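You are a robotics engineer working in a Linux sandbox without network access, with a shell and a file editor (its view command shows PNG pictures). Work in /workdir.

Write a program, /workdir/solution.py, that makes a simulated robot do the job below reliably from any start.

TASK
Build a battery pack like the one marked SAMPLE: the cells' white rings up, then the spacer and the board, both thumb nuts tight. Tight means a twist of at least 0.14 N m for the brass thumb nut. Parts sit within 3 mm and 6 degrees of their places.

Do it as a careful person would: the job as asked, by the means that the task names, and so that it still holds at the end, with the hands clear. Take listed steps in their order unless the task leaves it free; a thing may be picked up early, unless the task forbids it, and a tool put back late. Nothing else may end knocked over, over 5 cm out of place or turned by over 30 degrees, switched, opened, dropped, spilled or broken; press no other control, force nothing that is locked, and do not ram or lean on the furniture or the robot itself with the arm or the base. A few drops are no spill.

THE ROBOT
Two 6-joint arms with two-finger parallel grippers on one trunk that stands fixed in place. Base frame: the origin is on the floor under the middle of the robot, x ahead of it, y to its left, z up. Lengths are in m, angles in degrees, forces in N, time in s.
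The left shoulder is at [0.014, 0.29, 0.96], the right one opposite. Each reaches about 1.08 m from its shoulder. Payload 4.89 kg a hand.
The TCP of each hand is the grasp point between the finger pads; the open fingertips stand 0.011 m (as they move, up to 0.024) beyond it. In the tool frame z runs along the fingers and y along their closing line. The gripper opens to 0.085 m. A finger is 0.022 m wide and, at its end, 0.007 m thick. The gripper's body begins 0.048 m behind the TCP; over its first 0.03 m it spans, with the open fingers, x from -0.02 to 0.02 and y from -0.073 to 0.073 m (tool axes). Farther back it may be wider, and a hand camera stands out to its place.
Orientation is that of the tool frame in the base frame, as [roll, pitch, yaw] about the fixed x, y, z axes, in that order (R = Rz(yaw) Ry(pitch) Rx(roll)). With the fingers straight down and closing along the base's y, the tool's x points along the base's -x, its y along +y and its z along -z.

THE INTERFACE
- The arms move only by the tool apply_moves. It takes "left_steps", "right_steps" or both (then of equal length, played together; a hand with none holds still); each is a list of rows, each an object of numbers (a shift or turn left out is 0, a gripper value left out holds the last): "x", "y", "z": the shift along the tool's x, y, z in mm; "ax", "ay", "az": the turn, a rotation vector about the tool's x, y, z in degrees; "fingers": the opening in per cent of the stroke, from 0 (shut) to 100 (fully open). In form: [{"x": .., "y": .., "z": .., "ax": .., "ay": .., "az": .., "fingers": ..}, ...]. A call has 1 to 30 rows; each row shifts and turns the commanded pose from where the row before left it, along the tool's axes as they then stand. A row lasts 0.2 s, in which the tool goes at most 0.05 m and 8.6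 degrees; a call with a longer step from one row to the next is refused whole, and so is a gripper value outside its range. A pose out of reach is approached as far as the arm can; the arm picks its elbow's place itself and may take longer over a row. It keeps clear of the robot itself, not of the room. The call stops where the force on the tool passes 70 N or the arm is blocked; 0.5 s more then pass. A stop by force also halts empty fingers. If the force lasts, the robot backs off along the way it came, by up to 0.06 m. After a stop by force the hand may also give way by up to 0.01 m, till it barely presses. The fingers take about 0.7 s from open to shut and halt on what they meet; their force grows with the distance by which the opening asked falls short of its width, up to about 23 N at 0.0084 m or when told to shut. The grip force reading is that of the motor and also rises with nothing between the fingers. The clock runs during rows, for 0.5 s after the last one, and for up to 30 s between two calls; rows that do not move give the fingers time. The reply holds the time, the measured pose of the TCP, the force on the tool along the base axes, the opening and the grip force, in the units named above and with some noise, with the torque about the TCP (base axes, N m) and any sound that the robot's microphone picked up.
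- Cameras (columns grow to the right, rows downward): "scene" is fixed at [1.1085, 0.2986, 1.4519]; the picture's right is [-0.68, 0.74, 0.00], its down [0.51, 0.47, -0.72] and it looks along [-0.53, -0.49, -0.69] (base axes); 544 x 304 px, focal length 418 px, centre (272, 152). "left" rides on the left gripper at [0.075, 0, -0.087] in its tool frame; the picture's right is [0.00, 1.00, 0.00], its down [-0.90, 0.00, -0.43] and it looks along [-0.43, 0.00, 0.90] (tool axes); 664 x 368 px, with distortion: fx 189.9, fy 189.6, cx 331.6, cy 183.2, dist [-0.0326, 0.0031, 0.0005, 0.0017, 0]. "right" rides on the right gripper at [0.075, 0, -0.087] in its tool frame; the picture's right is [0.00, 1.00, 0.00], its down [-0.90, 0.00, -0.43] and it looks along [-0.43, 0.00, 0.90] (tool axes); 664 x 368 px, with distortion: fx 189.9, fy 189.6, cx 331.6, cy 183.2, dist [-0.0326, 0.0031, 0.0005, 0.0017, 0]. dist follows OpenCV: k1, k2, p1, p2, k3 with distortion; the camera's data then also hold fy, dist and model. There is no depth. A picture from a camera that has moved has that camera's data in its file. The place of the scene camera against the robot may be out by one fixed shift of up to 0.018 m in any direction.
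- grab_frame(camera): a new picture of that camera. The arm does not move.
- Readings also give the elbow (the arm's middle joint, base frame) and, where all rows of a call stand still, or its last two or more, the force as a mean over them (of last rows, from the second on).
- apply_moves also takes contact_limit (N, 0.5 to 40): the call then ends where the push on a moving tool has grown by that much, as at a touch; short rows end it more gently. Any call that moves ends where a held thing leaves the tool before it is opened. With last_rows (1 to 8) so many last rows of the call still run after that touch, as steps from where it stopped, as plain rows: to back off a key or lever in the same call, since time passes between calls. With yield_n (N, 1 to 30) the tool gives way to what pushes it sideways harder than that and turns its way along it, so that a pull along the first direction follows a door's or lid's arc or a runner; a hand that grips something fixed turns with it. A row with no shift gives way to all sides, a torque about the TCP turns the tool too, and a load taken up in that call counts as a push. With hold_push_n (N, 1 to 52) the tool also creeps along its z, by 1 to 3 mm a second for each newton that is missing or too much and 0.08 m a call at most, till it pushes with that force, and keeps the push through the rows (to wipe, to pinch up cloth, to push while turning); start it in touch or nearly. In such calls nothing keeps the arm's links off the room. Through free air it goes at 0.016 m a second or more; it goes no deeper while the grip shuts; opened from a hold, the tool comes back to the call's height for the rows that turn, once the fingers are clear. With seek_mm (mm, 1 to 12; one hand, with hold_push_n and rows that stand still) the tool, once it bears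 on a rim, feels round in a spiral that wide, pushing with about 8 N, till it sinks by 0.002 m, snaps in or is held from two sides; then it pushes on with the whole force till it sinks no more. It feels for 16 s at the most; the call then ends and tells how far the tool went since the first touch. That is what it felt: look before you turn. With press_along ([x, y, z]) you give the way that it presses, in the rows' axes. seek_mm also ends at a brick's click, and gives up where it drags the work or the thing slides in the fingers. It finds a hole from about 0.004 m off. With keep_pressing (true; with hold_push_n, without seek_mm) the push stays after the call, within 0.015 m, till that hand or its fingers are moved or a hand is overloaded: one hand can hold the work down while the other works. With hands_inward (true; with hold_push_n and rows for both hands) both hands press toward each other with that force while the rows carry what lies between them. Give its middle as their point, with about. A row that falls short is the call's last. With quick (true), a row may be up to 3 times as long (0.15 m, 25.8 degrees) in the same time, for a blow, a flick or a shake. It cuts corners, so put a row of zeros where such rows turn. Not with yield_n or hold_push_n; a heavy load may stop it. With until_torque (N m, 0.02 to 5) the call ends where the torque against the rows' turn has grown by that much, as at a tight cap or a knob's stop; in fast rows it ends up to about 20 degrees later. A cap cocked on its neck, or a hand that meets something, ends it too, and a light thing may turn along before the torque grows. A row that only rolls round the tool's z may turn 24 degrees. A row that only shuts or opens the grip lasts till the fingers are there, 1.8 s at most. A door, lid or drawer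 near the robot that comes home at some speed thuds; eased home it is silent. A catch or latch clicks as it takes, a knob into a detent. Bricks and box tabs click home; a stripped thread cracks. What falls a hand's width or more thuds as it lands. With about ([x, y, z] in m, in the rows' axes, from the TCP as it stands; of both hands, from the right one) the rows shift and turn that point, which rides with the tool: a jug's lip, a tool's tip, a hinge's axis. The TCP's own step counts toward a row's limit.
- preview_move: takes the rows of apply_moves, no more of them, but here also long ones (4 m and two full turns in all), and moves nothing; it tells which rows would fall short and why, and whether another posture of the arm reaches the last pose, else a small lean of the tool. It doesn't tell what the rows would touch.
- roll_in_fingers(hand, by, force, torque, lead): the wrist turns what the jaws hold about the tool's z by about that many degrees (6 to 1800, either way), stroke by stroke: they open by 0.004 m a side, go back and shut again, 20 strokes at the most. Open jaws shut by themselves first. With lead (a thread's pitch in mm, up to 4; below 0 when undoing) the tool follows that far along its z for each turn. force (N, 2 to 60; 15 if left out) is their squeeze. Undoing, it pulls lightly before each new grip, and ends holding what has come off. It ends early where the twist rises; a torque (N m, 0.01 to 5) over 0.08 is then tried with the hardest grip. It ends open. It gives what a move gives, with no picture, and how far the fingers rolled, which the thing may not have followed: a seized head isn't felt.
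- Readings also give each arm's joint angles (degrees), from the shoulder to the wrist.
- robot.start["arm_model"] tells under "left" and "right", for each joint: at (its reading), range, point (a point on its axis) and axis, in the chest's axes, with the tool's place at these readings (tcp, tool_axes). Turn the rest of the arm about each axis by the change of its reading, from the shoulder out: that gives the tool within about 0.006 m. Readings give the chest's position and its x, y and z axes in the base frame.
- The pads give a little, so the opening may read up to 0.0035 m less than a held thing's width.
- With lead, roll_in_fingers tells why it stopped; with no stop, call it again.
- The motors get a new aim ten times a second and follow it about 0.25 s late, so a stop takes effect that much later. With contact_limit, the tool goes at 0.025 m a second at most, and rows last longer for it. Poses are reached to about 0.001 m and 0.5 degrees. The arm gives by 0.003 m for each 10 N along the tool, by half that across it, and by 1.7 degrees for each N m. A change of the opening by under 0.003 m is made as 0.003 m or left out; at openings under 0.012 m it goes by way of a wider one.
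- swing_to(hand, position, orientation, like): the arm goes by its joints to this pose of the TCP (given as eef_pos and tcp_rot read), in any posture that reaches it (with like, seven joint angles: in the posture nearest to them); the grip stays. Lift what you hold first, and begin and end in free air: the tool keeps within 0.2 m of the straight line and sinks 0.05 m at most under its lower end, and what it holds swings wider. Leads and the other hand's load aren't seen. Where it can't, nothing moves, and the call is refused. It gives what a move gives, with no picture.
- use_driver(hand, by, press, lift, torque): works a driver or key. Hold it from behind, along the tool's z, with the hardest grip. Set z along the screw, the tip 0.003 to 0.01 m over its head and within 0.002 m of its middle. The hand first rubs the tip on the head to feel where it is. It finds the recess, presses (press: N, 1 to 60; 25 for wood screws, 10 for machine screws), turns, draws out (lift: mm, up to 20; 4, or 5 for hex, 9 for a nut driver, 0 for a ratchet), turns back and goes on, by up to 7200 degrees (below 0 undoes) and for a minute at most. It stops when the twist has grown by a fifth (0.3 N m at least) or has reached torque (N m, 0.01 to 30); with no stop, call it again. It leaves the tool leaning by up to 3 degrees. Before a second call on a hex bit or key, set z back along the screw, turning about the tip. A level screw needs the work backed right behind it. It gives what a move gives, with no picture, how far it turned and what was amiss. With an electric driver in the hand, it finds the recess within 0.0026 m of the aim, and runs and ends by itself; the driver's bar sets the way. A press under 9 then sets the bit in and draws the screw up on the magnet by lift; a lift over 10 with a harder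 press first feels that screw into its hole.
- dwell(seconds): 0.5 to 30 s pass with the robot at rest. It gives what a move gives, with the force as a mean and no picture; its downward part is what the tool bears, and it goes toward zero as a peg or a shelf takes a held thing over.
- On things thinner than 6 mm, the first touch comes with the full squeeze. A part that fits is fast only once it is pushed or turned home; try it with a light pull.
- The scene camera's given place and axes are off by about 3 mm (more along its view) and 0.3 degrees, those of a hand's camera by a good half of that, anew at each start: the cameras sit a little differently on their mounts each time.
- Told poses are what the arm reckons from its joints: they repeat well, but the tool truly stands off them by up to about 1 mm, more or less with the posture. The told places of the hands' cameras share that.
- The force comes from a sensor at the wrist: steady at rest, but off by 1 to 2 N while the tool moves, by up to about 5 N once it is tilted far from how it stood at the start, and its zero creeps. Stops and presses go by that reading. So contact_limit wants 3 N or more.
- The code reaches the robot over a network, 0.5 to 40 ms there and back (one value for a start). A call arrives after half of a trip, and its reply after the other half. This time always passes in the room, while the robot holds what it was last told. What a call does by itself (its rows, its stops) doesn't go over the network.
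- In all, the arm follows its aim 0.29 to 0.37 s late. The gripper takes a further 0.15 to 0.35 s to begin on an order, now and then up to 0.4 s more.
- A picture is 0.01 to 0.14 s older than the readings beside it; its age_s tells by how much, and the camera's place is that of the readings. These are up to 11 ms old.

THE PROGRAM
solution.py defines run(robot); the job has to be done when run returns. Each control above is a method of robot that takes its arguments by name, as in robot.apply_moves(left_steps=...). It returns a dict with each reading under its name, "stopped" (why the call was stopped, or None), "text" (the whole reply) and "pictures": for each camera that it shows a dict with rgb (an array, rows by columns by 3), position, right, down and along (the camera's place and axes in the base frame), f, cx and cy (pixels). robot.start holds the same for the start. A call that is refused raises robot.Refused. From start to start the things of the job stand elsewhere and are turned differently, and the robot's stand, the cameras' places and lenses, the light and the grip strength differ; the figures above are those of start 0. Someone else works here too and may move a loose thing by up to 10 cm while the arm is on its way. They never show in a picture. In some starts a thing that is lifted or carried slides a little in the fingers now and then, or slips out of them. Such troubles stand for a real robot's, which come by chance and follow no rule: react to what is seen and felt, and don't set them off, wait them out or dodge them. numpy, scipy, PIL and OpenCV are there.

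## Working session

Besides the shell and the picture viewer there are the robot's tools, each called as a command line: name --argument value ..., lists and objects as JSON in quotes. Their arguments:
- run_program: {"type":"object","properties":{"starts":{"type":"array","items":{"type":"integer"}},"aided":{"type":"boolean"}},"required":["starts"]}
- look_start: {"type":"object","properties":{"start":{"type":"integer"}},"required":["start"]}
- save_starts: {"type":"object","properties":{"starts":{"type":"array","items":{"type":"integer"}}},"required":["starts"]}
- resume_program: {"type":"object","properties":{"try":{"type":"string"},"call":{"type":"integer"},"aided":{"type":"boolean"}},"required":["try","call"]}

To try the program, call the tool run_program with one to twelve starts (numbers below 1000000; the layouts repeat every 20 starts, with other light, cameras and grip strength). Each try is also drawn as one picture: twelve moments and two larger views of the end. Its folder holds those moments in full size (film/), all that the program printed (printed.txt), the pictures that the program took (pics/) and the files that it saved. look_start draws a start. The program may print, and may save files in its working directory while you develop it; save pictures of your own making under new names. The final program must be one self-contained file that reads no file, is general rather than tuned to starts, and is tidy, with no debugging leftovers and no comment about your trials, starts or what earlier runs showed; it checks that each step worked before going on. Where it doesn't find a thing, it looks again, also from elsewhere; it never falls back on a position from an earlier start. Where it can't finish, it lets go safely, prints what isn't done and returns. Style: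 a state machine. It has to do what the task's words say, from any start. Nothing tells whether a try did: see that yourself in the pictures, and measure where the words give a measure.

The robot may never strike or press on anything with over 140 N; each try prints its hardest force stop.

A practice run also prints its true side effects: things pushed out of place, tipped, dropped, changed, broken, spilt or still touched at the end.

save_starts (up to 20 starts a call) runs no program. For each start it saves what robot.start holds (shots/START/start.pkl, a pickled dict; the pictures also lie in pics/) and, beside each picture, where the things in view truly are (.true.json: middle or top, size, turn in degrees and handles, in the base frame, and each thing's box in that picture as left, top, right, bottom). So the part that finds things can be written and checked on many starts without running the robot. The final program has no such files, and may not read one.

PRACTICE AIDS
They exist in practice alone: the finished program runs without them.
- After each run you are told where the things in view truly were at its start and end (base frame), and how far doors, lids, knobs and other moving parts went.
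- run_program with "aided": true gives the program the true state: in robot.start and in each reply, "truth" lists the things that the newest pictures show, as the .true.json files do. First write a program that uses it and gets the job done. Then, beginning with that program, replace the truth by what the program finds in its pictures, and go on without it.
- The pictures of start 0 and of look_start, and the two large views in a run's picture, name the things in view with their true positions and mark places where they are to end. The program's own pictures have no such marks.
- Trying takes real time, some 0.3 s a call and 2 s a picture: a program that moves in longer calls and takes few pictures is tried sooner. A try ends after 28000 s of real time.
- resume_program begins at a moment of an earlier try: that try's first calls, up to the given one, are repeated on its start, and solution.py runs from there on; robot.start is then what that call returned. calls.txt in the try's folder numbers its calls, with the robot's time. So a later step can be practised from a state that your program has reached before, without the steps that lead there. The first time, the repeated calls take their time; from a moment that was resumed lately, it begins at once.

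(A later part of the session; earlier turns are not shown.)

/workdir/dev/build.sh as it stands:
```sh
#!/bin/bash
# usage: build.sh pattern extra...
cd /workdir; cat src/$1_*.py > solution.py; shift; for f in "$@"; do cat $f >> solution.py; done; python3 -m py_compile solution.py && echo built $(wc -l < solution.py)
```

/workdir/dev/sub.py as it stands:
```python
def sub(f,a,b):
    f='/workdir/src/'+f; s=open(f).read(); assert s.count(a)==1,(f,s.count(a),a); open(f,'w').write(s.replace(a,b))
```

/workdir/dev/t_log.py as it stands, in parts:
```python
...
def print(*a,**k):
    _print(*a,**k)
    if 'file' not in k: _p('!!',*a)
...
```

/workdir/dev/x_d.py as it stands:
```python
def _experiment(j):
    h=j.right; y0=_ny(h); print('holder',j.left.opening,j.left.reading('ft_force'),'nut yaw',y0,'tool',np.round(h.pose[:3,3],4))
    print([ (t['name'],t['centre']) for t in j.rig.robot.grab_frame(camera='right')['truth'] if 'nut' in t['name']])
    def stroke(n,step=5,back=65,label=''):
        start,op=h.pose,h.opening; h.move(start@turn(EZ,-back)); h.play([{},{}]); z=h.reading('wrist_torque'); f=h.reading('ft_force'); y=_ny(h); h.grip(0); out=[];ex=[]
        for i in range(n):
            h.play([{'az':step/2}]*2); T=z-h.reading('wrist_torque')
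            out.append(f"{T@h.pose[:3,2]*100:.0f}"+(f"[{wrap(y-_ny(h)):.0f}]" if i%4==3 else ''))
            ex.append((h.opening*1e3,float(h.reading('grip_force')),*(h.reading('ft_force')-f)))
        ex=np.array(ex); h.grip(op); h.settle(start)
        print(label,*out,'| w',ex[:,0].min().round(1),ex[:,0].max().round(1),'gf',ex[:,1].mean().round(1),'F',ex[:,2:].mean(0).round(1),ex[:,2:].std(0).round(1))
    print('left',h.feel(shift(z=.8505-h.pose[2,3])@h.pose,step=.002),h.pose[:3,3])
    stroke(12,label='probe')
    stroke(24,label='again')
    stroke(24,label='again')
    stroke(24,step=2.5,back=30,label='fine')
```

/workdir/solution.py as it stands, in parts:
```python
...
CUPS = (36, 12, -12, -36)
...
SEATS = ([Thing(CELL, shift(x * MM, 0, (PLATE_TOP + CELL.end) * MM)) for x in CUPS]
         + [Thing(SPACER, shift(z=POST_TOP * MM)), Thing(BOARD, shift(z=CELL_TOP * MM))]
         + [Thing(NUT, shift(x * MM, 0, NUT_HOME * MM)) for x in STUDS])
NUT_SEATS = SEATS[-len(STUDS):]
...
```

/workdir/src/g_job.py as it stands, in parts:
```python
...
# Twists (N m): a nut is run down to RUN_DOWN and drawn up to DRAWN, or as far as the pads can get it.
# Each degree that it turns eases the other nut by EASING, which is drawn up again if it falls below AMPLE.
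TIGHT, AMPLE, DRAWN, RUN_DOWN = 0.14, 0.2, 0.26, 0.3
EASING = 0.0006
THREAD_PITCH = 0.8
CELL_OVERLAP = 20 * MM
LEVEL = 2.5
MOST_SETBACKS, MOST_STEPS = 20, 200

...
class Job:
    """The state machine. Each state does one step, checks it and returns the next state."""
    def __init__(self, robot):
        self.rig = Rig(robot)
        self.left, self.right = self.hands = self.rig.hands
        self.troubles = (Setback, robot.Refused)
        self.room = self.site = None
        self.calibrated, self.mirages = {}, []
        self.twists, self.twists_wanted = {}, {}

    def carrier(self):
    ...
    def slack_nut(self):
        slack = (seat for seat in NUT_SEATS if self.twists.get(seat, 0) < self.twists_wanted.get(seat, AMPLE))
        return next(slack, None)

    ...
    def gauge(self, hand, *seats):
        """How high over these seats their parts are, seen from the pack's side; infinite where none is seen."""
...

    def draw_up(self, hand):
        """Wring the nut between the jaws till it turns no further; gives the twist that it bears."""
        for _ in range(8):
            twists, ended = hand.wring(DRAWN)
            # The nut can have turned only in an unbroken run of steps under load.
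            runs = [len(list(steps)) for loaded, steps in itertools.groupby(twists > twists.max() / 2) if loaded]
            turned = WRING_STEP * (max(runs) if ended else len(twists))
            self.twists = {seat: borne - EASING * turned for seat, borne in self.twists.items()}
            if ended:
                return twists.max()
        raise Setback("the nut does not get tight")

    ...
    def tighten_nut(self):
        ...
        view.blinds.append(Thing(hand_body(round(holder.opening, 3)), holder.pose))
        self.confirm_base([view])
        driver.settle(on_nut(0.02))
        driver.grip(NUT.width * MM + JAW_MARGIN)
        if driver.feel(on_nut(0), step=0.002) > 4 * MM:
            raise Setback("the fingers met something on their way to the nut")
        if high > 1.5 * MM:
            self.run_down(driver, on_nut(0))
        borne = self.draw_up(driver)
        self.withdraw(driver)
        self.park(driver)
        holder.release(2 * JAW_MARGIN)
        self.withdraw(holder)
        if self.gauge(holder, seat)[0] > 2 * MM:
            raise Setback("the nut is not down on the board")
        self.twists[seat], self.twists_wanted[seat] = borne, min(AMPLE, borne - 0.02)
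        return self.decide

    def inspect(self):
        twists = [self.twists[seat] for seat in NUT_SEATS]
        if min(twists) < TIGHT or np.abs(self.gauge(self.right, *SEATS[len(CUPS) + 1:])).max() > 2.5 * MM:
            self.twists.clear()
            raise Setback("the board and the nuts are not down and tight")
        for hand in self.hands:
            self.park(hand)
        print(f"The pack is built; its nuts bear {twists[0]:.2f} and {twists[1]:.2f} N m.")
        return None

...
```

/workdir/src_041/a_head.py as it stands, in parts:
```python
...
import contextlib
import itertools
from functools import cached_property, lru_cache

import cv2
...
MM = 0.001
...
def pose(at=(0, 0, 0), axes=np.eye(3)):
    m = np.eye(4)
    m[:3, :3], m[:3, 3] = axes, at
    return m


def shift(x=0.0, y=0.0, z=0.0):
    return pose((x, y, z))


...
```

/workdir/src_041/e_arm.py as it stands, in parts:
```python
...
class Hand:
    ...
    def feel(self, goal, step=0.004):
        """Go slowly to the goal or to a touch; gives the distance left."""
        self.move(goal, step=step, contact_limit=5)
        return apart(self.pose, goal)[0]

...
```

View /workdir/v/a.png

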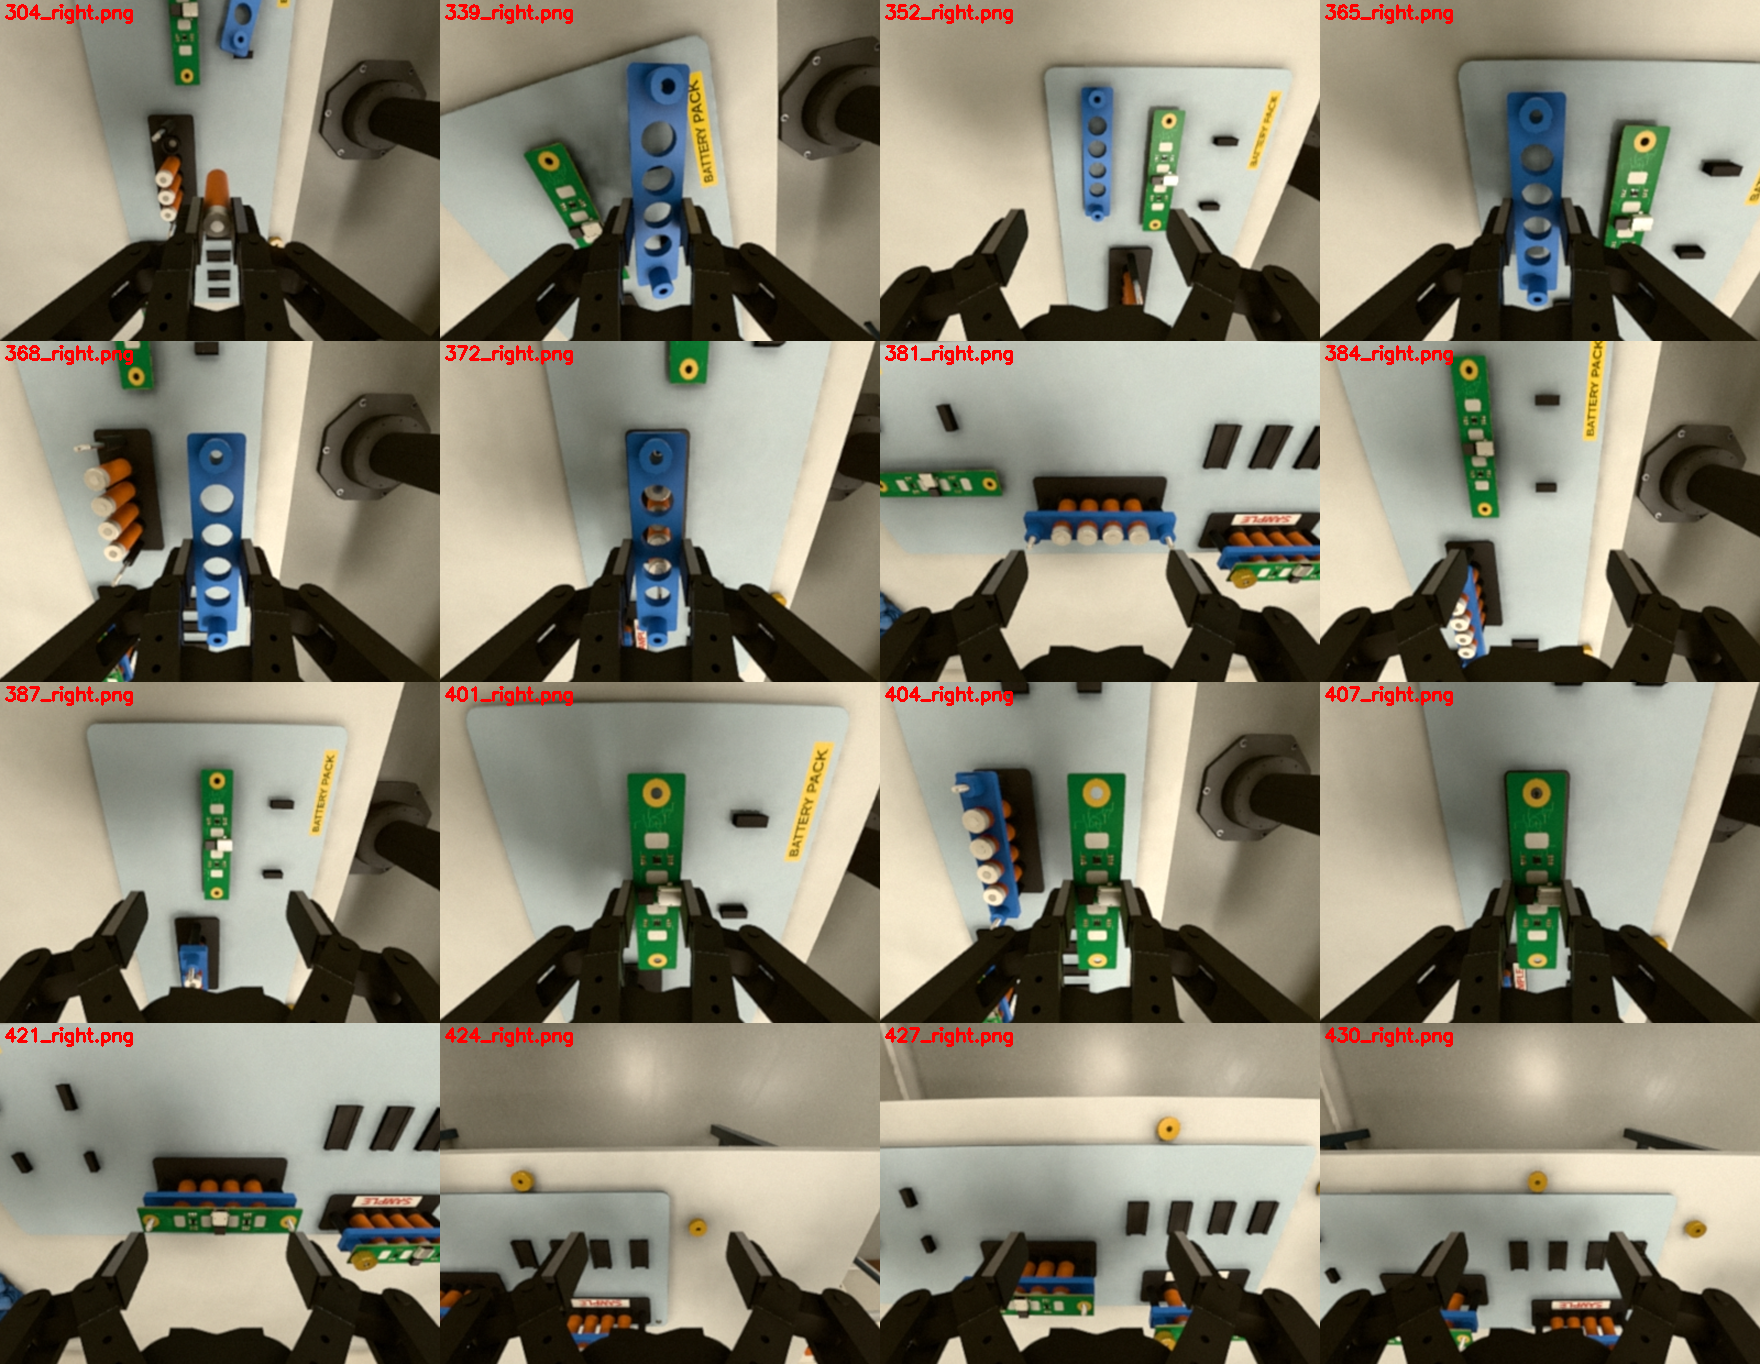

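```bash
cd /workdir && python3 - <<'E'
s=open('dev/x_d.py').read()
s=s.replace("    stroke(12,label='probe')","    print('left',h.feel(shift(z=.8505-h.pose[2,3])@h.pose,step=.002),h.pose[:3,3])\n    stroke(12,label='probe')")
open('dev/x_d.py','w').write(s)
E
dev/build.sh '[a-g]' dev/t_res.py dev/x_d.py
```

```text
built 1910
```

resume_program --try "041_start4007" --call 592 --aided true

```text
start 4007: the program ran to its end; ended at 1494 s after 147 calls; force stops 0; side effects: pack board is still touched; picture: runs/044_start4007/film.png
truly, at the start (base frame, m): pack base middle [0.765, -0.137, 0.788], turned 1.0 degrees; pack cell middle [0.618, 0.143, 0.761], turned 90.0 degrees; pack cell middle [0.618, 0.093, 0.761], turned 90.0 degrees; pack cell middle [0.618, 0.043, 0.761], turned 90.0 degrees; pack cell middle [0.618, -0.007, 0.761], turned 90.0 degrees; cell spacer middle [0.724, -0.294, 0.759], turned -77.0 degrees; protection board middle [0.653, -0.308, 0.762], turned -90.0 degrees; brass thumb nut middle [0.691, 0.223, 0.746], turned -160.0 degrees; brass thumb nut middle [0.504, 0.011, 0.746], turned -17.0 degrees; sample battery pack middle [0.728, 0.082, 0.79], turned -90.0 degrees; pack work board middle [0.653, -0.118, 0.749], turned -90.0 degrees
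truly, at the end (base frame, m): pack base middle [0.683, -0.128, 0.79], turned -93.0 degrees; pack cell middle [0.681, -0.164, 0.786], turned -83.0 degrees; pack cell middle [0.682, -0.14, 0.786], turned -101.0 degrees; pack cell middle [0.683, -0.116, 0.786], turned -100.0 degrees; pack cell middle [0.684, -0.092, 0.786], turned -85.0 degrees; cell spacer middle [0.683, -0.128, 0.807], turned -92.0 degrees; protection board middle [0.683, -0.128, 0.823], turned -92.0 degrees; brass thumb nut middle [0.685, -0.066, 0.826], turned -163.0 degrees; brass thumb nut middle [0.68, -0.19, 0.826], turned 150.0 degrees; pack work board middle [0.653, -0.118, 0.749], turned -90.0 degrees; sample battery pack middle [0.728, 0.082, 0.79], turned -90.0 degrees
holder 0.0299 [-0.4  0.8  0.3] nut yaw -121.0 tool [ 0.6805 -0.1894  0.8722]
[('brass thumb nut', [0.685, -0.066, 0.826]), ('brass thumb nut', [0.68, -0.19, 0.826])]
left 0.0007348469228349305 [ 0.6812 -0.1893  0.8507]
probe 13 10 20 15[15] 23 21 18 19[27] 15 13 8 3[29] | w 20.9 22.0 gf 24.0 F [ 0.6 -1.4 -0.1] [0.7 0.8 0.4]
again 17 24 17 14[11] 13 8 4 -3[12] 14 17 17 17[21] 17 15 6 6[22] 1 11 17 22[28] 21 22 17 16[37] | w 20.9 22.0 gf 23.9 F [ 0.2 -1.7  0.1] [1.3 1.6 0.6]
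again 22 22 18 14[8] 15 8 5 9[8] 18 21 22 19[12] 14 8 4 10[12] 23 21 20 18[16] 11 9 1 13[15] | w 20.9 22.0 gf 23.8 F [-1.4 -2.5  0.1] [1.4 1.9 0.4]
fine 7 6 4 -2[1] 7 10 18 17[3] 17 17 17 15[6] 18 15 14 10[7] 10 8 4 3[7] 1 9 17 20[8] | w 20.9 22.0 gf 23.9 F [-0.4 -2.2 -0.1] [0.6 1.7 0.4]
```

```bash
cd /workdir && cp final_041.py solution.py
```

```text
(no output)
```

```bash
cd /workdir && python3 - <<'E'
exec(open('/workdir/dev/sub.py').read())
sub('a_head.py','''import itertools
from functools''','''import itertools
from collections import Counter
from functools''')
sub('g_job.py','''# Each degree that it turns eases the other nut by EASING, which is drawn up again if it falls below AMPLE.
TIGHT, AMPLE, DRAWN, RUN_DOWN = 0.14, 0.2, 0.26, 0.3
EASING = 0.0006
''','''# Each degree that it turns eases the other nut by EASING, which is drawn up again if it falls below AMPLE.
# LEEWAY is what a reading may be off by.
TIGHT, AMPLE, DRAWN, RUN_DOWN = 0.14, 0.2, 0.26, 0.3
EASING, LEEWAY = 0.0006, 0.02
''')
sub('g_job.py','''MOST_SETBACKS, MOST_STEPS = 20, 200''','''MOST_SLIPS, MOST_SETBACKS, MOST_STEPS = 5, 20, 200''')
sub('g_job.py','''        self.twists, self.twists_wanted = {}, {}
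''','''        self.twists, self.twists_wanted, self.visits = {}, {}, Counter()
''')
sub('g_job.py','''    def draw_up(self, hand):
        """Wring the nut between the jaws till it turns no further; gives the twist that it bears."""
        for _ in range(8):
            twists, ended = hand.wring(DRAWN)
''','''    def draw_up(self, hand, seat):
        """Wring the nut between the jaws till it turns no further; gives the twist that it is known to bear.

        Where the pads slip early it is gripped anew, less often each time that the hand comes back to it."""
        borne, slips = self.twists.get(seat, 0), self.visits[seat]
        self.visits[seat] += 1
        for _ in range(8 + MOST_SLIPS):
            twists, ended = hand.wring(DRAWN)
''')
sub('g_job.py','''            self.twists = {seat: borne - EASING * turned for seat, borne in self.twists.items()}
            if ended:
                return twists.max()
''','''            self.twists = {nut: known - EASING * turned for nut, known in self.twists.items()}
            borne, slips = max(borne, twists.max()), slips + ended
            if ended and (borne >= AMPLE + LEEWAY or slips >= MOST_SLIPS):
                return borne
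''')
sub('g_job.py','''borne = self.draw_up(driver)''','''borne = self.draw_up(driver, seat)''')
sub('g_job.py','''min(AMPLE, borne - 0.02)''','''min(AMPLE, borne - LEEWAY)''')
sub('g_job.py','''        if min(twists) < TIGHT or np.abs(self.gauge(self.right, *SEATS[len(CUPS) + 1:])).max() > 2.5 * MM:
            self.twists.clear()
''','''        if min(twists) < TIGHT + LEEWAY or np.abs(self.gauge(self.right, *SEATS[len(CUPS) + 1:])).max() > 2.5 * MM:
            self.twists.clear()
            self.visits.clear()
''')
E
dev/build.sh '[a-g]'; awk 'length>120 {print FILENAME": "FNR": "$0}' solution.py
cat > dev/mock_tight.py <<'E'
# offline check of the tightening logic on a model of pads and nuts
import sys; sys.path.insert(0,'/workdir')
import numpy as np, solution as S
from collections import Counter
def trial(cap,slope,seed):
    r=np.random.default_rng(seed); T=[0.05,0.2]; n=Counter()
    class H:
        def __init__(s,i): s.i=i
        def wring(s,torque):
            n['strokes']+=1; tw=[]; ended=False; ph=r.uniform(-18,5); z=r.normal(0,.008); c=cap*r.uniform(.72,1.05)
            while not ended and len(tw)*5<130:
                hold=c*(1-((ph%36)/36)**1.3) if ph>=0 else .3*c
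                d=5*np.clip((hold-T[s.i])/.06+.3,0,.85); ph+=5-d
                T[s.i]+=slope*d; T[1-s.i]-=.4*slope*d
                tw.append(min(hold,T[s.i])+z+r.normal(0,.011))
                ended=tw[-1]>=torque or max(tw[6:],default=0)-tw[-1]>.1
            return np.array(tw),ended
    j=S.Job.__new__(S.Job); j.twists,j.twists_wanted,j.visits={},{},Counter()
    while n['visits']<80:
        seat=j.slack_nut()
        if seat is None:
            if min(j.twists.values())>=S.TIGHT+S.LEEWAY: break
            j.twists.clear(); j.visits.clear(); n['redo']+=1; continue
        n['visits']+=1
        try: b=j.draw_up(H(S.NUT_SEATS.index(seat)),seat)
        except S.Setback: n['setback']+=1; continue
        j.twists[seat],j.twists_wanted[seat]=b,min(S.AMPLE,b-S.LEEWAY)
    return min(T),min(j.twists.values(),default=0),n['visits'],n['strokes'],n['redo'],n['setback']
for cap in (.19,.22,.25,.3,.4):
    for slope in (.0008,.0015):
        a=np.array([trial(cap,slope,s) for s in range(150)])
        print(cap,slope,'true min/mean',a[:,0].min().round(3),a[:,0].mean().round(3),'est',a[:,1].mean().round(3),'visits',a[:,2].mean().round(1),a[:,2].max(),'strokes',a[:,3].mean().round(1),'redo',a[:,4].mean().round(2),'setb',a[:,5].mean().round(2))
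E
python3 dev/mock_tight.py; diff final_041.py solution.py
```

```text
built 1872
0.19 0.0008 true min/mean 0.167 0.183 est 0.171 visits 18.4 80.0 strokes 59.8 redo 1.05 setb 0.0
0.19 0.0015 true min/mean 0.173 0.188 est 0.172 visits 15.5 54.0 strokes 50.1 redo 0.73 setb 0.0
0.22 0.0008 true min/mean 0.172 0.196 est 0.187 visits 8.7 18.0 strokes 28.6 redo 0.05 setb 0.0
0.22 0.0015 true min/mean 0.171 0.202 est 0.19 visits 7.7 18.0 strokes 25.2 redo 0.03 setb 0.0
0.25 0.0008 true min/mean 0.19 0.209 est 0.207 visits 5.7 10.0 strokes 18.3 redo 0.0 setb 0.0
0.25 0.0015 true min/mean 0.187 0.211 est 0.208 visits 4.5 9.0 strokes 13.0 redo 0.0 setb 0.0
0.3 0.0008 true min/mean 0.196 0.216 est 0.214 visits 4.1 6.0 strokes 9.4 redo 0.0 setb 0.0
0.3 0.0015 true min/mean 0.182 0.215 est 0.216 visits 3.2 4.0 strokes 6.0 redo 0.0 setb 0.0
0.4 0.0008 true min/mean 0.203 0.226 est 0.219 visits 3.4 6.0 strokes 6.3 redo 0.0 setb 0.0
0.4 0.0015 true min/mean 0.181 0.213 est 0.216 visits 2.3 4.0 strokes 3.5 redo 0.0 setb 0.0
12a13
> from collections import Counter
1276a1278
> # LEEWAY is what a reading may be off by.
1278c1280
< EASING = 0.0006
---
> EASING, LEEWAY = 0.0006, 0.02
1282c1284
< MOST_SETBACKS, MOST_STEPS = 20, 200
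---
> MOST_SLIPS, MOST_SETBACKS, MOST_STEPS = 5, 20, 200
1299c1301
<         self.twists, self.twists_wanted = {}, {}
---
>         self.twists, self.twists_wanted, self.visits = {}, {}, Counter()
1546,1548c1548,1554
<     def draw_up(self, hand):
<         """Wring the nut between the jaws till it turns no further; gives the twist that it bears."""
<         for _ in range(8):
---
>     def draw_up(self, hand, seat):
>         """Wring the nut between the jaws till it turns no further; gives the twist that it is known to bear.
> 
>         Where the pads slip early it is gripped anew, less often each time that the hand comes back to it."""
>         borne, slips = self.twists.get(seat, 0), self.visits[seat]
>         self.visits[seat] += 1
>         for _ in range(8 + MOST_SLIPS):
1553,1555c1559,1562
<             self.twists = {seat: borne - EASING * turned for seat, borne in self.twists.items()}
<             if ended:
<                 return twists.max()
---
>             self.twists = {nut: known - EASING * turned for nut, known in self.twists.items()}
>             borne, slips = max(borne, twists.max()), slips + ended
>             if ended and (borne >= AMPLE + LEEWAY or slips >= MOST_SLIPS):
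>                 return borne
1808c1815
<         borne = self.draw_up(driver)
---
>         borne = self.draw_up(driver, seat)
1815c1822
<         self.twists[seat], self.twists_wanted[seat] = borne, min(AMPLE, borne - 0.02)
---
>         self.twists[seat], self.twists_wanted[seat] = borne, min(AMPLE, borne - LEEWAY)
1820c1827
<         if min(twists) < TIGHT or np.abs(self.gauge(self.right, *SEATS[len(CUPS) + 1:])).max() > 2.5 * MM:
---
>         if min(twists) < TIGHT + LEEWAY or np.abs(self.gauge(self.right, *SEATS[len(CUPS) + 1:])).max() > 2.5 * MM:
1821a1829
>             self.visits.clear()
```

```bash
cd /workdir && cp solution.py final_045.py && rm -rf src_045 && cp -r src src_045 && cmp <(cat src/[a-g]_*.py) solution.py && grep -c "_pk\|truth\|open(" solution.py
```

```text
0
```

run_program --starts '[6000,6001,6002,6003,6006,6007,6009,6012,6014,6016,6017,6018]' --aided false

```text
start 6000: the program ran to its end; ended at 1249 s after 594 calls; force stops 0; side effects: none; picture: runs/045_start6000/film.png
truly, at the start (base frame, m): pack base middle [0.861, -0.157, 0.788], turned -21.0 degrees; pack cell middle [0.709, 0.138, 0.761], turned 88.0 degrees; pack cell middle [0.707, 0.088, 0.761], turned 88.0 degrees; pack cell middle [0.706, 0.038, 0.761], turned 88.0 degrees; pack cell middle [0.704, -0.012, 0.761], turned 88.0 degrees; cell spacer middle [0.652, -0.358, 0.769], turned 73.0 degrees; protection board middle [0.728, -0.314, 0.762], turned -92.0 degrees; brass thumb nut middle [0.701, -0.063, 0.754], turned 43.0 degrees; brass thumb nut middle [0.654, -0.168, 0.754], turned -63.0 degrees; sample battery pack middle [0.817, 0.073, 0.79], turned -92.0 degrees; pack work board middle [0.735, -0.125, 0.749], turned -92.0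 degrees
truly, at the end (base frame, m): pack base middle [0.749, -0.121, 0.79], turned -108.0 degrees; pack cell middle [0.738, -0.155, 0.786], turned -100.0 degrees; pack cell middle [0.746, -0.132, 0.786], turned -117.0 degrees; pack cell middle [0.753, -0.109, 0.786], turned -116.0 degrees; pack cell middle [0.761, -0.087, 0.786], turned -101.0 degrees; cell spacer middle [0.749, -0.121, 0.807], turned 72.0 degrees; protection board middle [0.75, -0.121, 0.823], turned -108.0 degrees; brass thumb nut middle [0.768, -0.062, 0.827], turned 21.0 degrees; brass thumb nut middle [0.73, -0.18, 0.826], turned 178.0 degrees; sample battery pack middle [0.817, 0.073, 0.79], turned -92.0 degrees; blue work t-shirt middle [1.001, -0.626, 0.784], its own corners (two of the hem, then the upper outer ends) [[0.993, -0.533, 0.743], [1.02, -0.637, 0.742], [0.872, -0.546, 0.752], [1.06, -0.557, 0.741]], the middle of its top edge [0.969, -0.736, 0.745], 12% lying open; pack work board middle [0.735, -0.125, 0.749], turned -92.0 degrees
The pack is built; its nuts bear 0.22 and 0.27 N m.

start 6001: the program ran to its end; ended at 1685 s after 876 calls; force stops 0; side effects: none; picture: runs/045_start6001/film.png
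truly, at the start (base frame, m): pack base middle [0.802, -0.023, 0.787], turned -126.0 degrees; pack cell middle [0.619, 0.249, 0.761], turned 91.0 degrees; pack cell middle [0.62, 0.199, 0.761], turned 91.0 degrees; pack cell middle [0.621, 0.149, 0.761], turned 91.0 degrees; pack cell middle [0.622, 0.099, 0.761], turned 91.0 degrees; cell spacer middle [0.721, -0.254, 0.759], turned -95.0 degrees; protection board middle [0.664, -0.201, 0.762], turned -89.0 degrees; brass thumb nut middle [0.623, 0.032, 0.754], turned 138.0 degrees; brass thumb nut middle [0.512, 0.178, 0.746], turned 116.0 degrees; sample battery pack middle [0.73, 0.19, 0.79], turned -89.0 degrees; pack work board middle [0.66, -0.011, 0.749], turned -89.0 degrees
truly, at the end (base frame, m): pack base middle [0.688, -0.02, 0.79], turned -91.0 degrees; pack cell middle [0.688, -0.056, 0.786], turned -84.0 degrees; pack cell middle [0.688, -0.032, 0.786], turned -99.0 degrees; pack cell middle [0.689, -0.008, 0.786], turned -99.0 degrees; pack cell middle [0.688, 0.016, 0.786], turned -83.0 degrees; cell spacer middle [0.688, -0.021, 0.807], turned -90.0 degrees; protection board middle [0.688, -0.021, 0.823], turned -90.0 degrees; brass thumb nut middle [0.687, -0.082, 0.826], turned -12.0 degrees; brass thumb nut middle [0.689, 0.042, 0.826], turned 42.0 degrees; sample battery pack middle [0.73, 0.19, 0.79], turned -89.0 degrees; blue work t-shirt middle [0.901, -0.527, 0.784], its own corners (two of the hem, then the upper outer ends) [[0.892, -0.433, 0.743], [0.92, -0.538, 0.742], [0.771, -0.446, 0.752], [0.96, -0.458, 0.741]], the middle of its top edge [0.868, -0.637, 0.745], 12% lying open; pack work board middle [0.66, -0.011, 0.749], turned -89.0 degrees
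The pack is built; its nuts bear 0.23 and 0.22 N m.

start 6002: the program ran to its end; ended at 1331 s after 636 calls; force stops 0; side effects: none; picture: runs/045_start6002/film.png
truly, at the start (base frame, m): pack base middle [0.783, -0.09, 0.79], turned 79.0 degrees; pack cell middle [0.668, 0.184, 0.761], turned 93.0 degrees; pack cell middle [0.671, 0.134, 0.761], turned 93.0 degrees; pack cell middle [0.673, 0.084, 0.761], turned 93.0 degrees; pack cell middle [0.675, 0.034, 0.761], turned 93.0 degrees; cell spacer middle [0.66, -0.268, 0.769], turned -87.0 degrees; protection board middle [0.725, -0.265, 0.762], turned -87.0 degrees; brass thumb nut middle [0.606, -0.008, 0.754], turned 124.0 degrees; brass thumb nut middle [0.616, -0.334, 0.754], turned 129.0 degrees; sample battery pack middle [0.781, 0.128, 0.79], turned -87.0 degrees; pack work board middle [0.716, -0.076, 0.749], turned -87.0 degrees
truly, at the end (base frame, m): pack base middle [0.744, -0.085, 0.79], turned 89.0 degrees; pack cell middle [0.744, -0.12, 0.786], turned -82.0 degrees; pack cell middle [0.744, -0.096, 0.786], turned -100.0 degrees; pack cell middle [0.745, -0.072, 0.786], turned -98.0 degrees; pack cell middle [0.745, -0.049, 0.786], turned -84.0 degrees; cell spacer middle [0.744, -0.085, 0.807], turned -90.0 degrees; protection board middle [0.744, -0.085, 0.823], turned -90.0 degrees; brass thumb nut middle [0.745, -0.023, 0.826], turned -15.0 degrees; brass thumb nut middle [0.743, -0.147, 0.826], turned 12.0 degrees; sample battery pack middle [0.781, 0.128, 0.79], turned -87.0 degrees; blue work t-shirt middle [0.951, -0.577, 0.784], its own corners (two of the hem, then the upper outer ends) [[0.942, -0.483, 0.743], [0.97, -0.588, 0.742], [0.821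, -0.496, 0.752], [1.01, -0.508, 0.741]], the middle of its top edge [0.918, -0.687, 0.745], 12% lying open
The pack is built; its nuts bear 0.27 and 0.27 N m.

start 6003: the program ran to its end; ended at 1362 s after 650 calls; force stops 0; side effects: none; picture: runs/045_start6003/film.png
truly, at the start (base frame, m): pack base middle [0.879, -0.016, 0.788], turned 123.0 degrees; pack cell middle [0.718, 0.243, 0.761], turned 90.0 degrees; pack cell middle [0.718, 0.193, 0.761], turned 90.0 degrees; pack cell middle [0.718, 0.143, 0.761], turned 90.0 degrees; pack cell middle [0.718, 0.093, 0.761], turned 90.0 degrees; cell spacer middle [0.681, -0.238, 0.768], turned 75.0 degrees; protection board middle [0.753, -0.208, 0.762], turned -90.0 degrees; brass thumb nut middle [0.68, 0.317, 0.746], turned 34.0 degrees; brass thumb nut middle [0.617, 0.118, 0.746], turned 109.0 degrees; sample battery pack middle [0.828, 0.182, 0.79], turned -90.0 degrees; pack work board middle [0.753, -0.018, 0.749], turned -90.0 degrees
truly, at the end (base frame, m): pack base middle [0.781, -0.028, 0.79], turned 87.0 degrees; pack cell middle [0.779, -0.063, 0.786], turned -85.0 degrees; pack cell middle [0.78, -0.04, 0.786], turned -101.0 degrees; pack cell middle [0.782, -0.016, 0.786], turned -102.0 degrees; pack cell middle [0.782, 0.008, 0.786], turned -85.0 degrees; cell spacer middle [0.781, -0.027, 0.807], turned 88.0 degrees; protection board middle [0.781, -0.028, 0.823], turned -92.0 degrees; brass thumb nut middle [0.784, 0.034, 0.826], turned -81.0 degrees; brass thumb nut middle [0.778, -0.09, 0.826], turned -58.0 degrees; sample battery pack middle [0.828, 0.182, 0.79], turned -90.0 degrees; blue work t-shirt middle [1.001, -0.527, 0.784], its own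 corners (two of the hem, then the upper outer ends) [[0.992, -0.433, 0.743], [1.02, -0.538, 0.742], [0.871, -0.446, 0.752], [1.06, -0.458, 0.741]], the middle of its top edge [0.968, -0.637, 0.745], 12% lying open
The pack is built; its nuts bear 0.25 and 0.20 N m.

start 6006: the program ran to its end; ended at 1613 s after 809 calls; force stops 1, the hardest at 79 N; side effects: none; picture: runs/045_start6006/film.png
truly, at the start (base frame, m): pack base middle [0.726, -0.077, 0.787], turned 167.0 degrees; pack cell middle [0.548, 0.18, 0.761], turned 89.0 degrees; pack cell middle [0.548, 0.13, 0.761], turned 89.0 degrees; pack cell middle [0.548, 0.08, 0.761], turned 89.0 degrees; pack cell middle [0.547, 0.03, 0.761], turned 89.0 degrees; cell spacer middle [0.692, -0.252, 0.759], turned 54.0 degrees; protection board middle [0.579, -0.272, 0.762], turned -91.0 degrees; brass thumb nut middle [0.527, 0.285, 0.746], turned 58.0 degrees; brass thumb nut middle [0.495, -0.136, 0.754], turned -12.0 degrees; sample battery pack middle [0.658, 0.118, 0.79], turned -91.0 degrees; blue work t-shirt middle [0.851, -0.577, 0.784], its own corners (two of the hem, then the upper outer ends) [[0.842, -0.483, 0.743], [0.87, -0.588, 0.742], [0.721, -0.496, 0.752], [0.91, -0.508, 0.741]], the middle of its top edge [0.818, -0.687, 0.745], 12% lying open; pack work board middle [0.581, -0.082, 0.749], turned -91.0 degrees
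truly, at the end (base frame, m): pack base middle [0.602, -0.09, 0.79], turned 74.0 degrees; pack cell middle [0.592, -0.125, 0.786], turned -91.0 degrees; pack cell middle [0.599, -0.102, 0.786], turned -111.0 degrees; pack cell middle [0.605, -0.078, 0.786], turned -117.0 degrees; pack cell middle [0.612, -0.055, 0.786], turned -103.0 degrees; cell spacer middle [0.602, -0.09, 0.807], turned 74.0 degrees; protection board middle [0.602, -0.091, 0.823], turned -106.0 degrees; brass thumb nut middle [0.619, -0.031, 0.827], turned 38.0 degrees; brass thumb nut middle [0.585, -0.15, 0.826], turned -133.0 degrees; sample battery pack middle [0.658, 0.117, 0.79], turned -91.0 degrees; blue work t-shirt middle [0.851, -0.577, 0.784], its own corners (two of the hem, then the upper outer ends) [[0.842, -0.483, 0.743], [0.87, -0.588, 0.742], [0.721, -0.496, 0.752], [0.91, -0.508, 0.741]], the middle of its top edge [0.818, -0.687, 0.745], 12% lying open
Setback in tighten_nut: the right hand has missed the nut
Setback in tighten_nut: the right arm was stopped in row 2 (left hand): the force on the tool passed its limit at 79 N (the readings are from after the stop); the commanded pose is now the measured one
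The pack is built; its nuts bear 0.18 and 0.23 N m.

start 6007: the program ran to its end; ended at 1424 s after 692 calls; force stops 0; side effects: none; picture: runs/045_start6007/film.png
truly, at the start (base frame, m): pack base middle [0.765, -0.137, 0.788], turned 1.0 degrees; pack cell middle [0.618, 0.144, 0.761], turned 90.0 degrees; pack cell middle [0.618, 0.094, 0.761], turned 90.0 degrees; pack cell middle [0.618, 0.044, 0.761], turned 90.0 degrees; pack cell middle [0.618, -0.006, 0.761], turned 90.0 degrees; cell spacer middle [0.724, -0.294, 0.759], turned -77.0 degrees; protection board middle [0.653, -0.308, 0.762], turned -90.0 degrees; brass thumb nut middle [0.691, 0.223, 0.746], turned -160.0 degrees; brass thumb nut middle [0.504, 0.011, 0.746], turned -17.0 degrees; sample battery pack middle [0.728, 0.082, 0.79], turned -90.0 degrees; pack work board middle [0.653, -0.118, 0.749], turned -90.0 degrees; blue work t-shirt middle [0.901, -0.626, 0.784], its own corners (two of the hem, then the upper outer ends) [[0.893, -0.533, 0.743], [0.92, -0.637, 0.742], [0.772, -0.546, 0.752], [0.96, -0.557, 0.741]], the middle of its top edge [0.869, -0.736, 0.745], 12% lying open
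truly, at the end (base frame, m): pack base middle [0.688, -0.13, 0.79], turned 82.0 degrees; pack cell middle [0.683, -0.165, 0.786], turned -90.0 degrees; pack cell middle [0.687, -0.141, 0.786], turned -105.0 degrees; pack cell middle [0.69, -0.118, 0.786], turned -106.0 degrees; pack cell middle [0.694, -0.094, 0.786], turned -90.0 degrees; cell spacer middle [0.689, -0.129, 0.807], turned -98.0 degrees; protection board middle [0.689, -0.13, 0.823], turned -98.0 degrees; brass thumb nut middle [0.697, -0.069, 0.827], turned 34.0 degrees; brass thumb nut middle [0.679, -0.191, 0.826], turned -162.0 degrees; sample battery pack middle [0.728, 0.082, 0.79], turned -90.0 degrees; blue work t-shirt middle [0.901, -0.626, 0.784], its own corners (two of the hem, then the upper outer ends) [[0.893, -0.533, 0.743], [0.92, -0.637, 0.742], [0.772, -0.546, 0.752], [0.96, -0.557, 0.741]], the middle of its top edge [0.869, -0.736, 0.745], 12% lying open
Setback in set_base: the base has left the right hand
Setback in fetch_part: the nut has left the left hand
Setback in put_back: the nut has left the left hand
The pack is built; its nuts bear 0.31 and 0.25 N m.

start 6009: the program ran to its end; ended at 1372 s after 668 calls; force stops 0; side effects: none; picture: runs/045_start6009/film.png
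truly, at the start (base frame, m): pack base middle [0.716, -0.064, 0.79], turned -110.0 degrees; pack cell middle [0.675, 0.191, 0.761], turned 88.0 degrees; pack cell middle [0.674, 0.141, 0.761], turned 88.0 degrees; pack cell middle [0.673, 0.091, 0.761], turned 88.0 degrees; pack cell middle [0.671, 0.041, 0.761], turned 88.0 degrees; cell spacer middle [0.632, -0.259, 0.769], turned -92.0 degrees; protection board middle [0.697, -0.261, 0.762], turned -92.0 degrees; brass thumb nut middle [0.576, 0.06, 0.75], turned -94.0 degrees; brass thumb nut middle [0.588, -0.321, 0.754], turned 121.0 degrees; sample battery pack middle [0.784, 0.126, 0.79], turned -92.0 degrees; pack work board middle [0.703, -0.071, 0.749], turned -92.0 degrees
truly, at the end (base frame, m): pack base middle [0.719, -0.065, 0.79], turned -110.0 degrees; pack cell middle [0.707, -0.099, 0.786], turned -102.0 degrees; pack cell middle [0.715, -0.076, 0.786], turned -119.0 degrees; pack cell middle [0.724, -0.054, 0.786], turned -118.0 degrees; pack cell middle [0.732, -0.031, 0.786], turned -102.0 degrees; cell spacer middle [0.719, -0.065, 0.807], turned -110.0 degrees; protection board middle [0.72, -0.066, 0.823], turned -110.0 degrees; brass thumb nut middle [0.741, -0.007, 0.827], turned 116.0 degrees; brass thumb nut middle [0.698, -0.124, 0.826], turned -48.0 degrees; sample battery pack middle [0.784, 0.126, 0.79], turned -92.0 degrees; blue work t-shirt middle [0.951, -0.576, 0.784], its own corners (two of the hem, then the upper outer ends) [[0.943, -0.483, 0.743], [0.97, -0.587, 0.742], [0.822, -0.496, 0.752], [1.01, -0.507, 0.741]], the middle of its top edge [0.919, -0.686, 0.745], 12% lying open
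The pack is built; its nuts bear 0.24 and 0.28 N m.

start 6012: the program ran to its end; ended at 1307 s after 638 calls; force stops 0; side effects: none; picture: runs/045_start6012/film.png
truly, at the start (base frame, m): pack base middle [0.499, -0.052, 0.79], turned 84.0 degrees; pack cell middle [0.568, 0.243, 0.761], turned 90.0 degrees; pack cell middle [0.568, 0.193, 0.761], turned 90.0 degrees; pack cell middle [0.568, 0.143, 0.761], turned 90.0 degrees; pack cell middle [0.568, 0.093, 0.761], turned 90.0 degrees; cell spacer middle [0.544, -0.278, 0.766], turned 101.0 degrees; protection board middle [0.603, -0.208, 0.762], turned -90.0 degrees; brass thumb nut middle [0.738, 0.003, 0.746], turned -64.0 degrees; brass thumb nut middle [0.455, -0.28, 0.746], turned -2.0 degrees; sample battery pack middle [0.678, 0.182, 0.79], turned -90.0 degrees; pack work board middle [0.603, -0.018, 0.749], turned -90.0 degrees; blue work t-shirt middle [0.851, -0.526, 0.784], its own corners (two of the hem, then the upper outer ends) [[0.843, -0.433, 0.743], [0.87, -0.537, 0.742], [0.722, -0.446, 0.752], [0.91, -0.457, 0.741]], the middle of its top edge [0.819, -0.636, 0.745], 12% lying open
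truly, at the end (base frame, m): pack base middle [0.63, -0.027, 0.79], turned 89.0 degrees; pack cell middle [0.63, -0.063, 0.786], turned -82.0 degrees; pack cell middle [0.63, -0.039, 0.786], turned -99.0 degrees; pack cell middle [0.631, -0.016, 0.786], turned -99.0 degrees; pack cell middle [0.631, 0.009, 0.786], turned -83.0 degrees; cell spacer middle [0.631, -0.027, 0.807], turned 89.0 degrees; protection board middle [0.63, -0.028, 0.823], turned -91.0 degrees; brass thumb nut middle [0.632, 0.035, 0.826], turned 138.0 degrees; brass thumb nut middle [0.629, -0.089, 0.826], turned -173.0 degrees; sample battery pack middle [0.678, 0.182, 0.79], turned -90.0 degrees; blue work t-shirt middle [0.851, -0.526, 0.784], its own corners (two of the hem, then the upper outer ends) [[0.843, -0.433, 0.743], [0.87, -0.537, 0.742], [0.722, -0.446, 0.752], [0.91, -0.457, 0.741]], the middle of its top edge [0.819, -0.636, 0.745], 12% lying open
Setback in set_base: the base has left the right hand
Setback in recover: the left arm was stopped in row 1 (right hand): the held thing left the tool; the commanded pose is now the measured one
The pack is built; its nuts bear 0.26 and 0.31 N m.

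start 6014: the program ran to its end; ended at 1237 s after 553 calls; force stops 0; side effects: none; picture: runs/045_start6014/film.png
truly, at the start (base frame, m): pack base middle [0.748, -0.018, 0.79], turned -90.0 degrees; pack cell middle [0.668, 0.244, 0.761], turned 90.0 degrees; pack cell middle [0.668, 0.194, 0.761], turned 90.0 degrees; pack cell middle [0.668, 0.144, 0.761], turned 90.0 degrees; pack cell middle [0.668, 0.094, 0.761], turned 90.0 degrees; cell spacer middle [0.628, -0.271, 0.767], turned -97.0 degrees; protection board middle [0.703, -0.208, 0.762], turned -90.0 degrees; brass thumb nut middle [0.651, 0.044, 0.754], turned -109.0 degrees; brass thumb nut middle [0.554, -0.034, 0.746], turned 135.0 degrees; sample battery pack middle [0.778, 0.182, 0.79], turned -90.0 degrees; blue work t-shirt middle [0.951, -0.526, 0.784], its own corners (two of the hem, then the upper outer ends) [[0.943, -0.433, 0.743], [0.97, -0.537, 0.742], [0.822, -0.446, 0.752], [1.01, -0.457, 0.741]], the middle of its top edge [0.919, -0.636, 0.745], 12% lying open
truly, at the end (base frame, m): pack base middle [0.749, -0.018, 0.79], turned -91.0 degrees; pack cell middle [0.748, -0.054, 0.786], turned -86.0 degrees; pack cell middle [0.749, -0.03, 0.786], turned -98.0 degrees; pack cell middle [0.749, -0.007, 0.786], turned -100.0 degrees; pack cell middle [0.75, 0.018, 0.786], turned -84.0 degrees; cell spacer middle [0.749, -0.019, 0.807], turned -91.0 degrees; protection board middle [0.75, -0.019, 0.823], turned -91.0 degrees; brass thumb nut middle [0.75, 0.044, 0.826], turned 148.0 degrees; brass thumb nut middle [0.748, -0.08, 0.826], turned 3.0 degrees; sample battery pack middle [0.778, 0.182, 0.79], turned -90.0 degrees; blue work t-shirt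 middle [0.951, -0.526, 0.784], its own corners (two of the hem, then the upper outer ends) [[0.943, -0.433, 0.743], [0.97, -0.537, 0.742], [0.822, -0.446, 0.752], [1.01, -0.457, 0.741]], the middle of its top edge [0.919, -0.636, 0.745], 12% lying open
The pack is built; its nuts bear 0.26 and 0.25 N m.

start 6016: the program ran to its end; ended at 1329 s after 632 calls; force stops 0; side effects: none; picture: runs/045_start6016/film.png
truly, at the start (base frame, m): pack base middle [0.682, -0.033, 0.789], turned -12.0 degrees; pack cell middle [0.568, 0.243, 0.761], turned 90.0 degrees; pack cell middle [0.568, 0.193, 0.761], turned 90.0 degrees; pack cell middle [0.568, 0.143, 0.761], turned 90.0 degrees; pack cell middle [0.568, 0.093, 0.761], turned 90.0 degrees; cell spacer middle [0.712, -0.172, 0.759], turned 159.0 degrees; protection board middle [0.603, -0.208, 0.762], turned -90.0 degrees; brass thumb nut middle [0.498, -0.006, 0.754], turned 178.0 degrees; brass thumb nut middle [0.466, -0.165, 0.746], turned 8.0 degrees; sample battery pack middle [0.678, 0.182, 0.79], turned -90.0 degrees; pack work board middle [0.603, -0.018, 0.749], turned -90.0 degrees
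truly, at the end (base frame, m): pack base middle [0.631, -0.026, 0.79], turned -92.0 degrees; pack cell middle [0.63, -0.062, 0.786], turned -79.0 degrees; pack cell middle [0.63, -0.038, 0.786], turned -99.0 degrees; pack cell middle [0.631, -0.014, 0.786], turned -99.0 degrees; pack cell middle [0.632, 0.01, 0.786], turned -84.0 degrees; cell spacer middle [0.631, -0.026, 0.807], turned 88.0 degrees; protection board middle [0.631, -0.026, 0.823], turned -91.0 degrees; brass thumb nut middle [0.633, 0.036, 0.826], turned 61.0 degrees; brass thumb nut middle [0.629, -0.088, 0.826], turned -102.0 degrees; sample battery pack middle [0.678, 0.182, 0.79], turned -90.0 degrees; blue work t-shirt middle [0.851, -0.527, 0.784], its own corners (two of the hem, then the upper outer ends) [[0.842, -0.433, 0.743], [0.87, -0.538, 0.742], [0.721, -0.446, 0.752], [0.91, -0.458, 0.741]], the middle of its top edge [0.818, -0.637, 0.745], 12% lying open
Setback in seat_part: the spacer has left the right hand
The pack is built; its nuts bear 0.27 and 0.22 N m.

start 6017: the program ran to its end; ended at 1253 s after 622 calls; force stops 0; side effects: none; picture: runs/045_start6017/film.png
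truly, at the start (base frame, m): pack base middle [0.834, -0.134, 0.789], turned -13.0 degrees; pack cell middle [0.713, 0.132, 0.761], turned 90.0 degrees; pack cell middle [0.714, 0.082, 0.761], turned 90.0 degrees; pack cell middle [0.714, 0.032, 0.761], turned 90.0 degrees; pack cell middle [0.714, -0.018, 0.761], turned 90.0 degrees; cell spacer middle [0.856, -0.248, 0.759], turned 14.0 degrees; protection board middle [0.752, -0.319, 0.762], turned -90.0 degrees; brass thumb nut middle [0.642, 0.031, 0.754], turned 124.0 degrees; brass thumb nut middle [0.651, -0.221, 0.754], turned 171.0 degrees; pack work board middle [0.751, -0.129, 0.749], turned -90.0 degrees; sample battery pack middle [0.824, 0.072, 0.79], turned -90.0 degrees
truly, at the end (base frame, m): pack base middle [0.734, -0.14, 0.79], turned 74.0 degrees; pack cell middle [0.725, -0.174, 0.786], turned -97.0 degrees; pack cell middle [0.731, -0.151, 0.786], turned -114.0 degrees; pack cell middle [0.738, -0.128, 0.786], turned -114.0 degrees; pack cell middle [0.744, -0.105, 0.786], turned -97.0 degrees; cell spacer middle [0.734, -0.139, 0.807], turned 74.0 degrees; protection board middle [0.735, -0.139, 0.823], turned -105.0 degrees; brass thumb nut middle [0.751, -0.08, 0.826], turned 105.0 degrees; brass thumb nut middle [0.718, -0.199, 0.826], turned 39.0 degrees; sample battery pack middle [0.824, 0.072, 0.79], turned -90.0 degrees; blue work t-shirt middle [1.001, -0.627, 0.784], its own corners (two of the hem, then the upper outer ends) [[0.992, -0.533, 0.743], [1.02, -0.638, 0.742], [0.871, -0.546, 0.752], [1.06, -0.558, 0.741]], the middle of its top edge [0.968, -0.737, 0.745], 12% lying open
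The pack is built; its nuts bear 0.25 and 0.34 N m.

start 6018: the program ran to its end; ended at 1247 s after 644 calls; force stops 0; side effects: none; picture: runs/045_start6018/film.png
truly, at the start (base frame, m): pack base middle [0.426, -0.033, 0.787], turned -94.0 degrees; pack cell middle [0.518, 0.243, 0.761], turned 90.0 degrees; pack cell middle [0.518, 0.193, 0.761], turned 90.0 degrees; pack cell middle [0.518, 0.143, 0.761], turned 90.0 degrees; pack cell middle [0.518, 0.093, 0.761], turned 90.0 degrees; cell spacer middle [0.488, -0.208, 0.769], turned -90.0 degrees; protection board middle [0.553, -0.208, 0.762], turned -90.0 degrees; brass thumb nut middle [0.435, 0.161, 0.754], turned -89.0 degrees; brass thumb nut middle [0.417, -0.211, 0.746], turned 6.0 degrees; sample battery pack middle [0.628, 0.182, 0.79], turned -90.0 degrees; blue work t-shirt middle [0.801, -0.526, 0.784], its own corners (two of the hem, then the upper outer ends) [[0.793, -0.433, 0.743], [0.82, -0.537, 0.742], [0.672, -0.446, 0.752], [0.86, -0.457, 0.741]], the middle of its top edge [0.769, -0.637, 0.745], 12% lying open; pack work board middle [0.553, -0.018, 0.749], turned -90.0 degrees
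truly, at the end (base frame, m): pack base middle [0.581, -0.028, 0.79], turned -92.0 degrees; pack cell middle [0.579, -0.064, 0.786], turned -84.0 degrees; pack cell middle [0.58, -0.04, 0.786], turned -101.0 degrees; pack cell middle [0.581, -0.016, 0.786], turned -100.0 degrees; pack cell middle [0.582, 0.008, 0.786], turned -84.0 degrees; cell spacer middle [0.581, -0.028, 0.807], turned -92.0 degrees; protection board middle [0.58, -0.028, 0.823], turned -92.0 degrees; brass thumb nut middle [0.583, 0.034, 0.826], turned 136.0 degrees; brass thumb nut middle [0.578, -0.09, 0.826], turned -163.0 degrees; sample battery pack middle [0.628, 0.182, 0.79], turned -90.0 degrees; blue work t-shirt middle [0.801, -0.526, 0.784], its own corners (two of the hem, then the upper outer ends) [[0.793, -0.433, 0.743], [0.82, -0.537, 0.742], [0.672, -0.446, 0.752], [0.86, -0.457, 0.741]], the middle of its top edge [0.769, -0.637, 0.745], 12% lying open
The pack is built; its nuts bear 0.27 and 0.27 N m.
```

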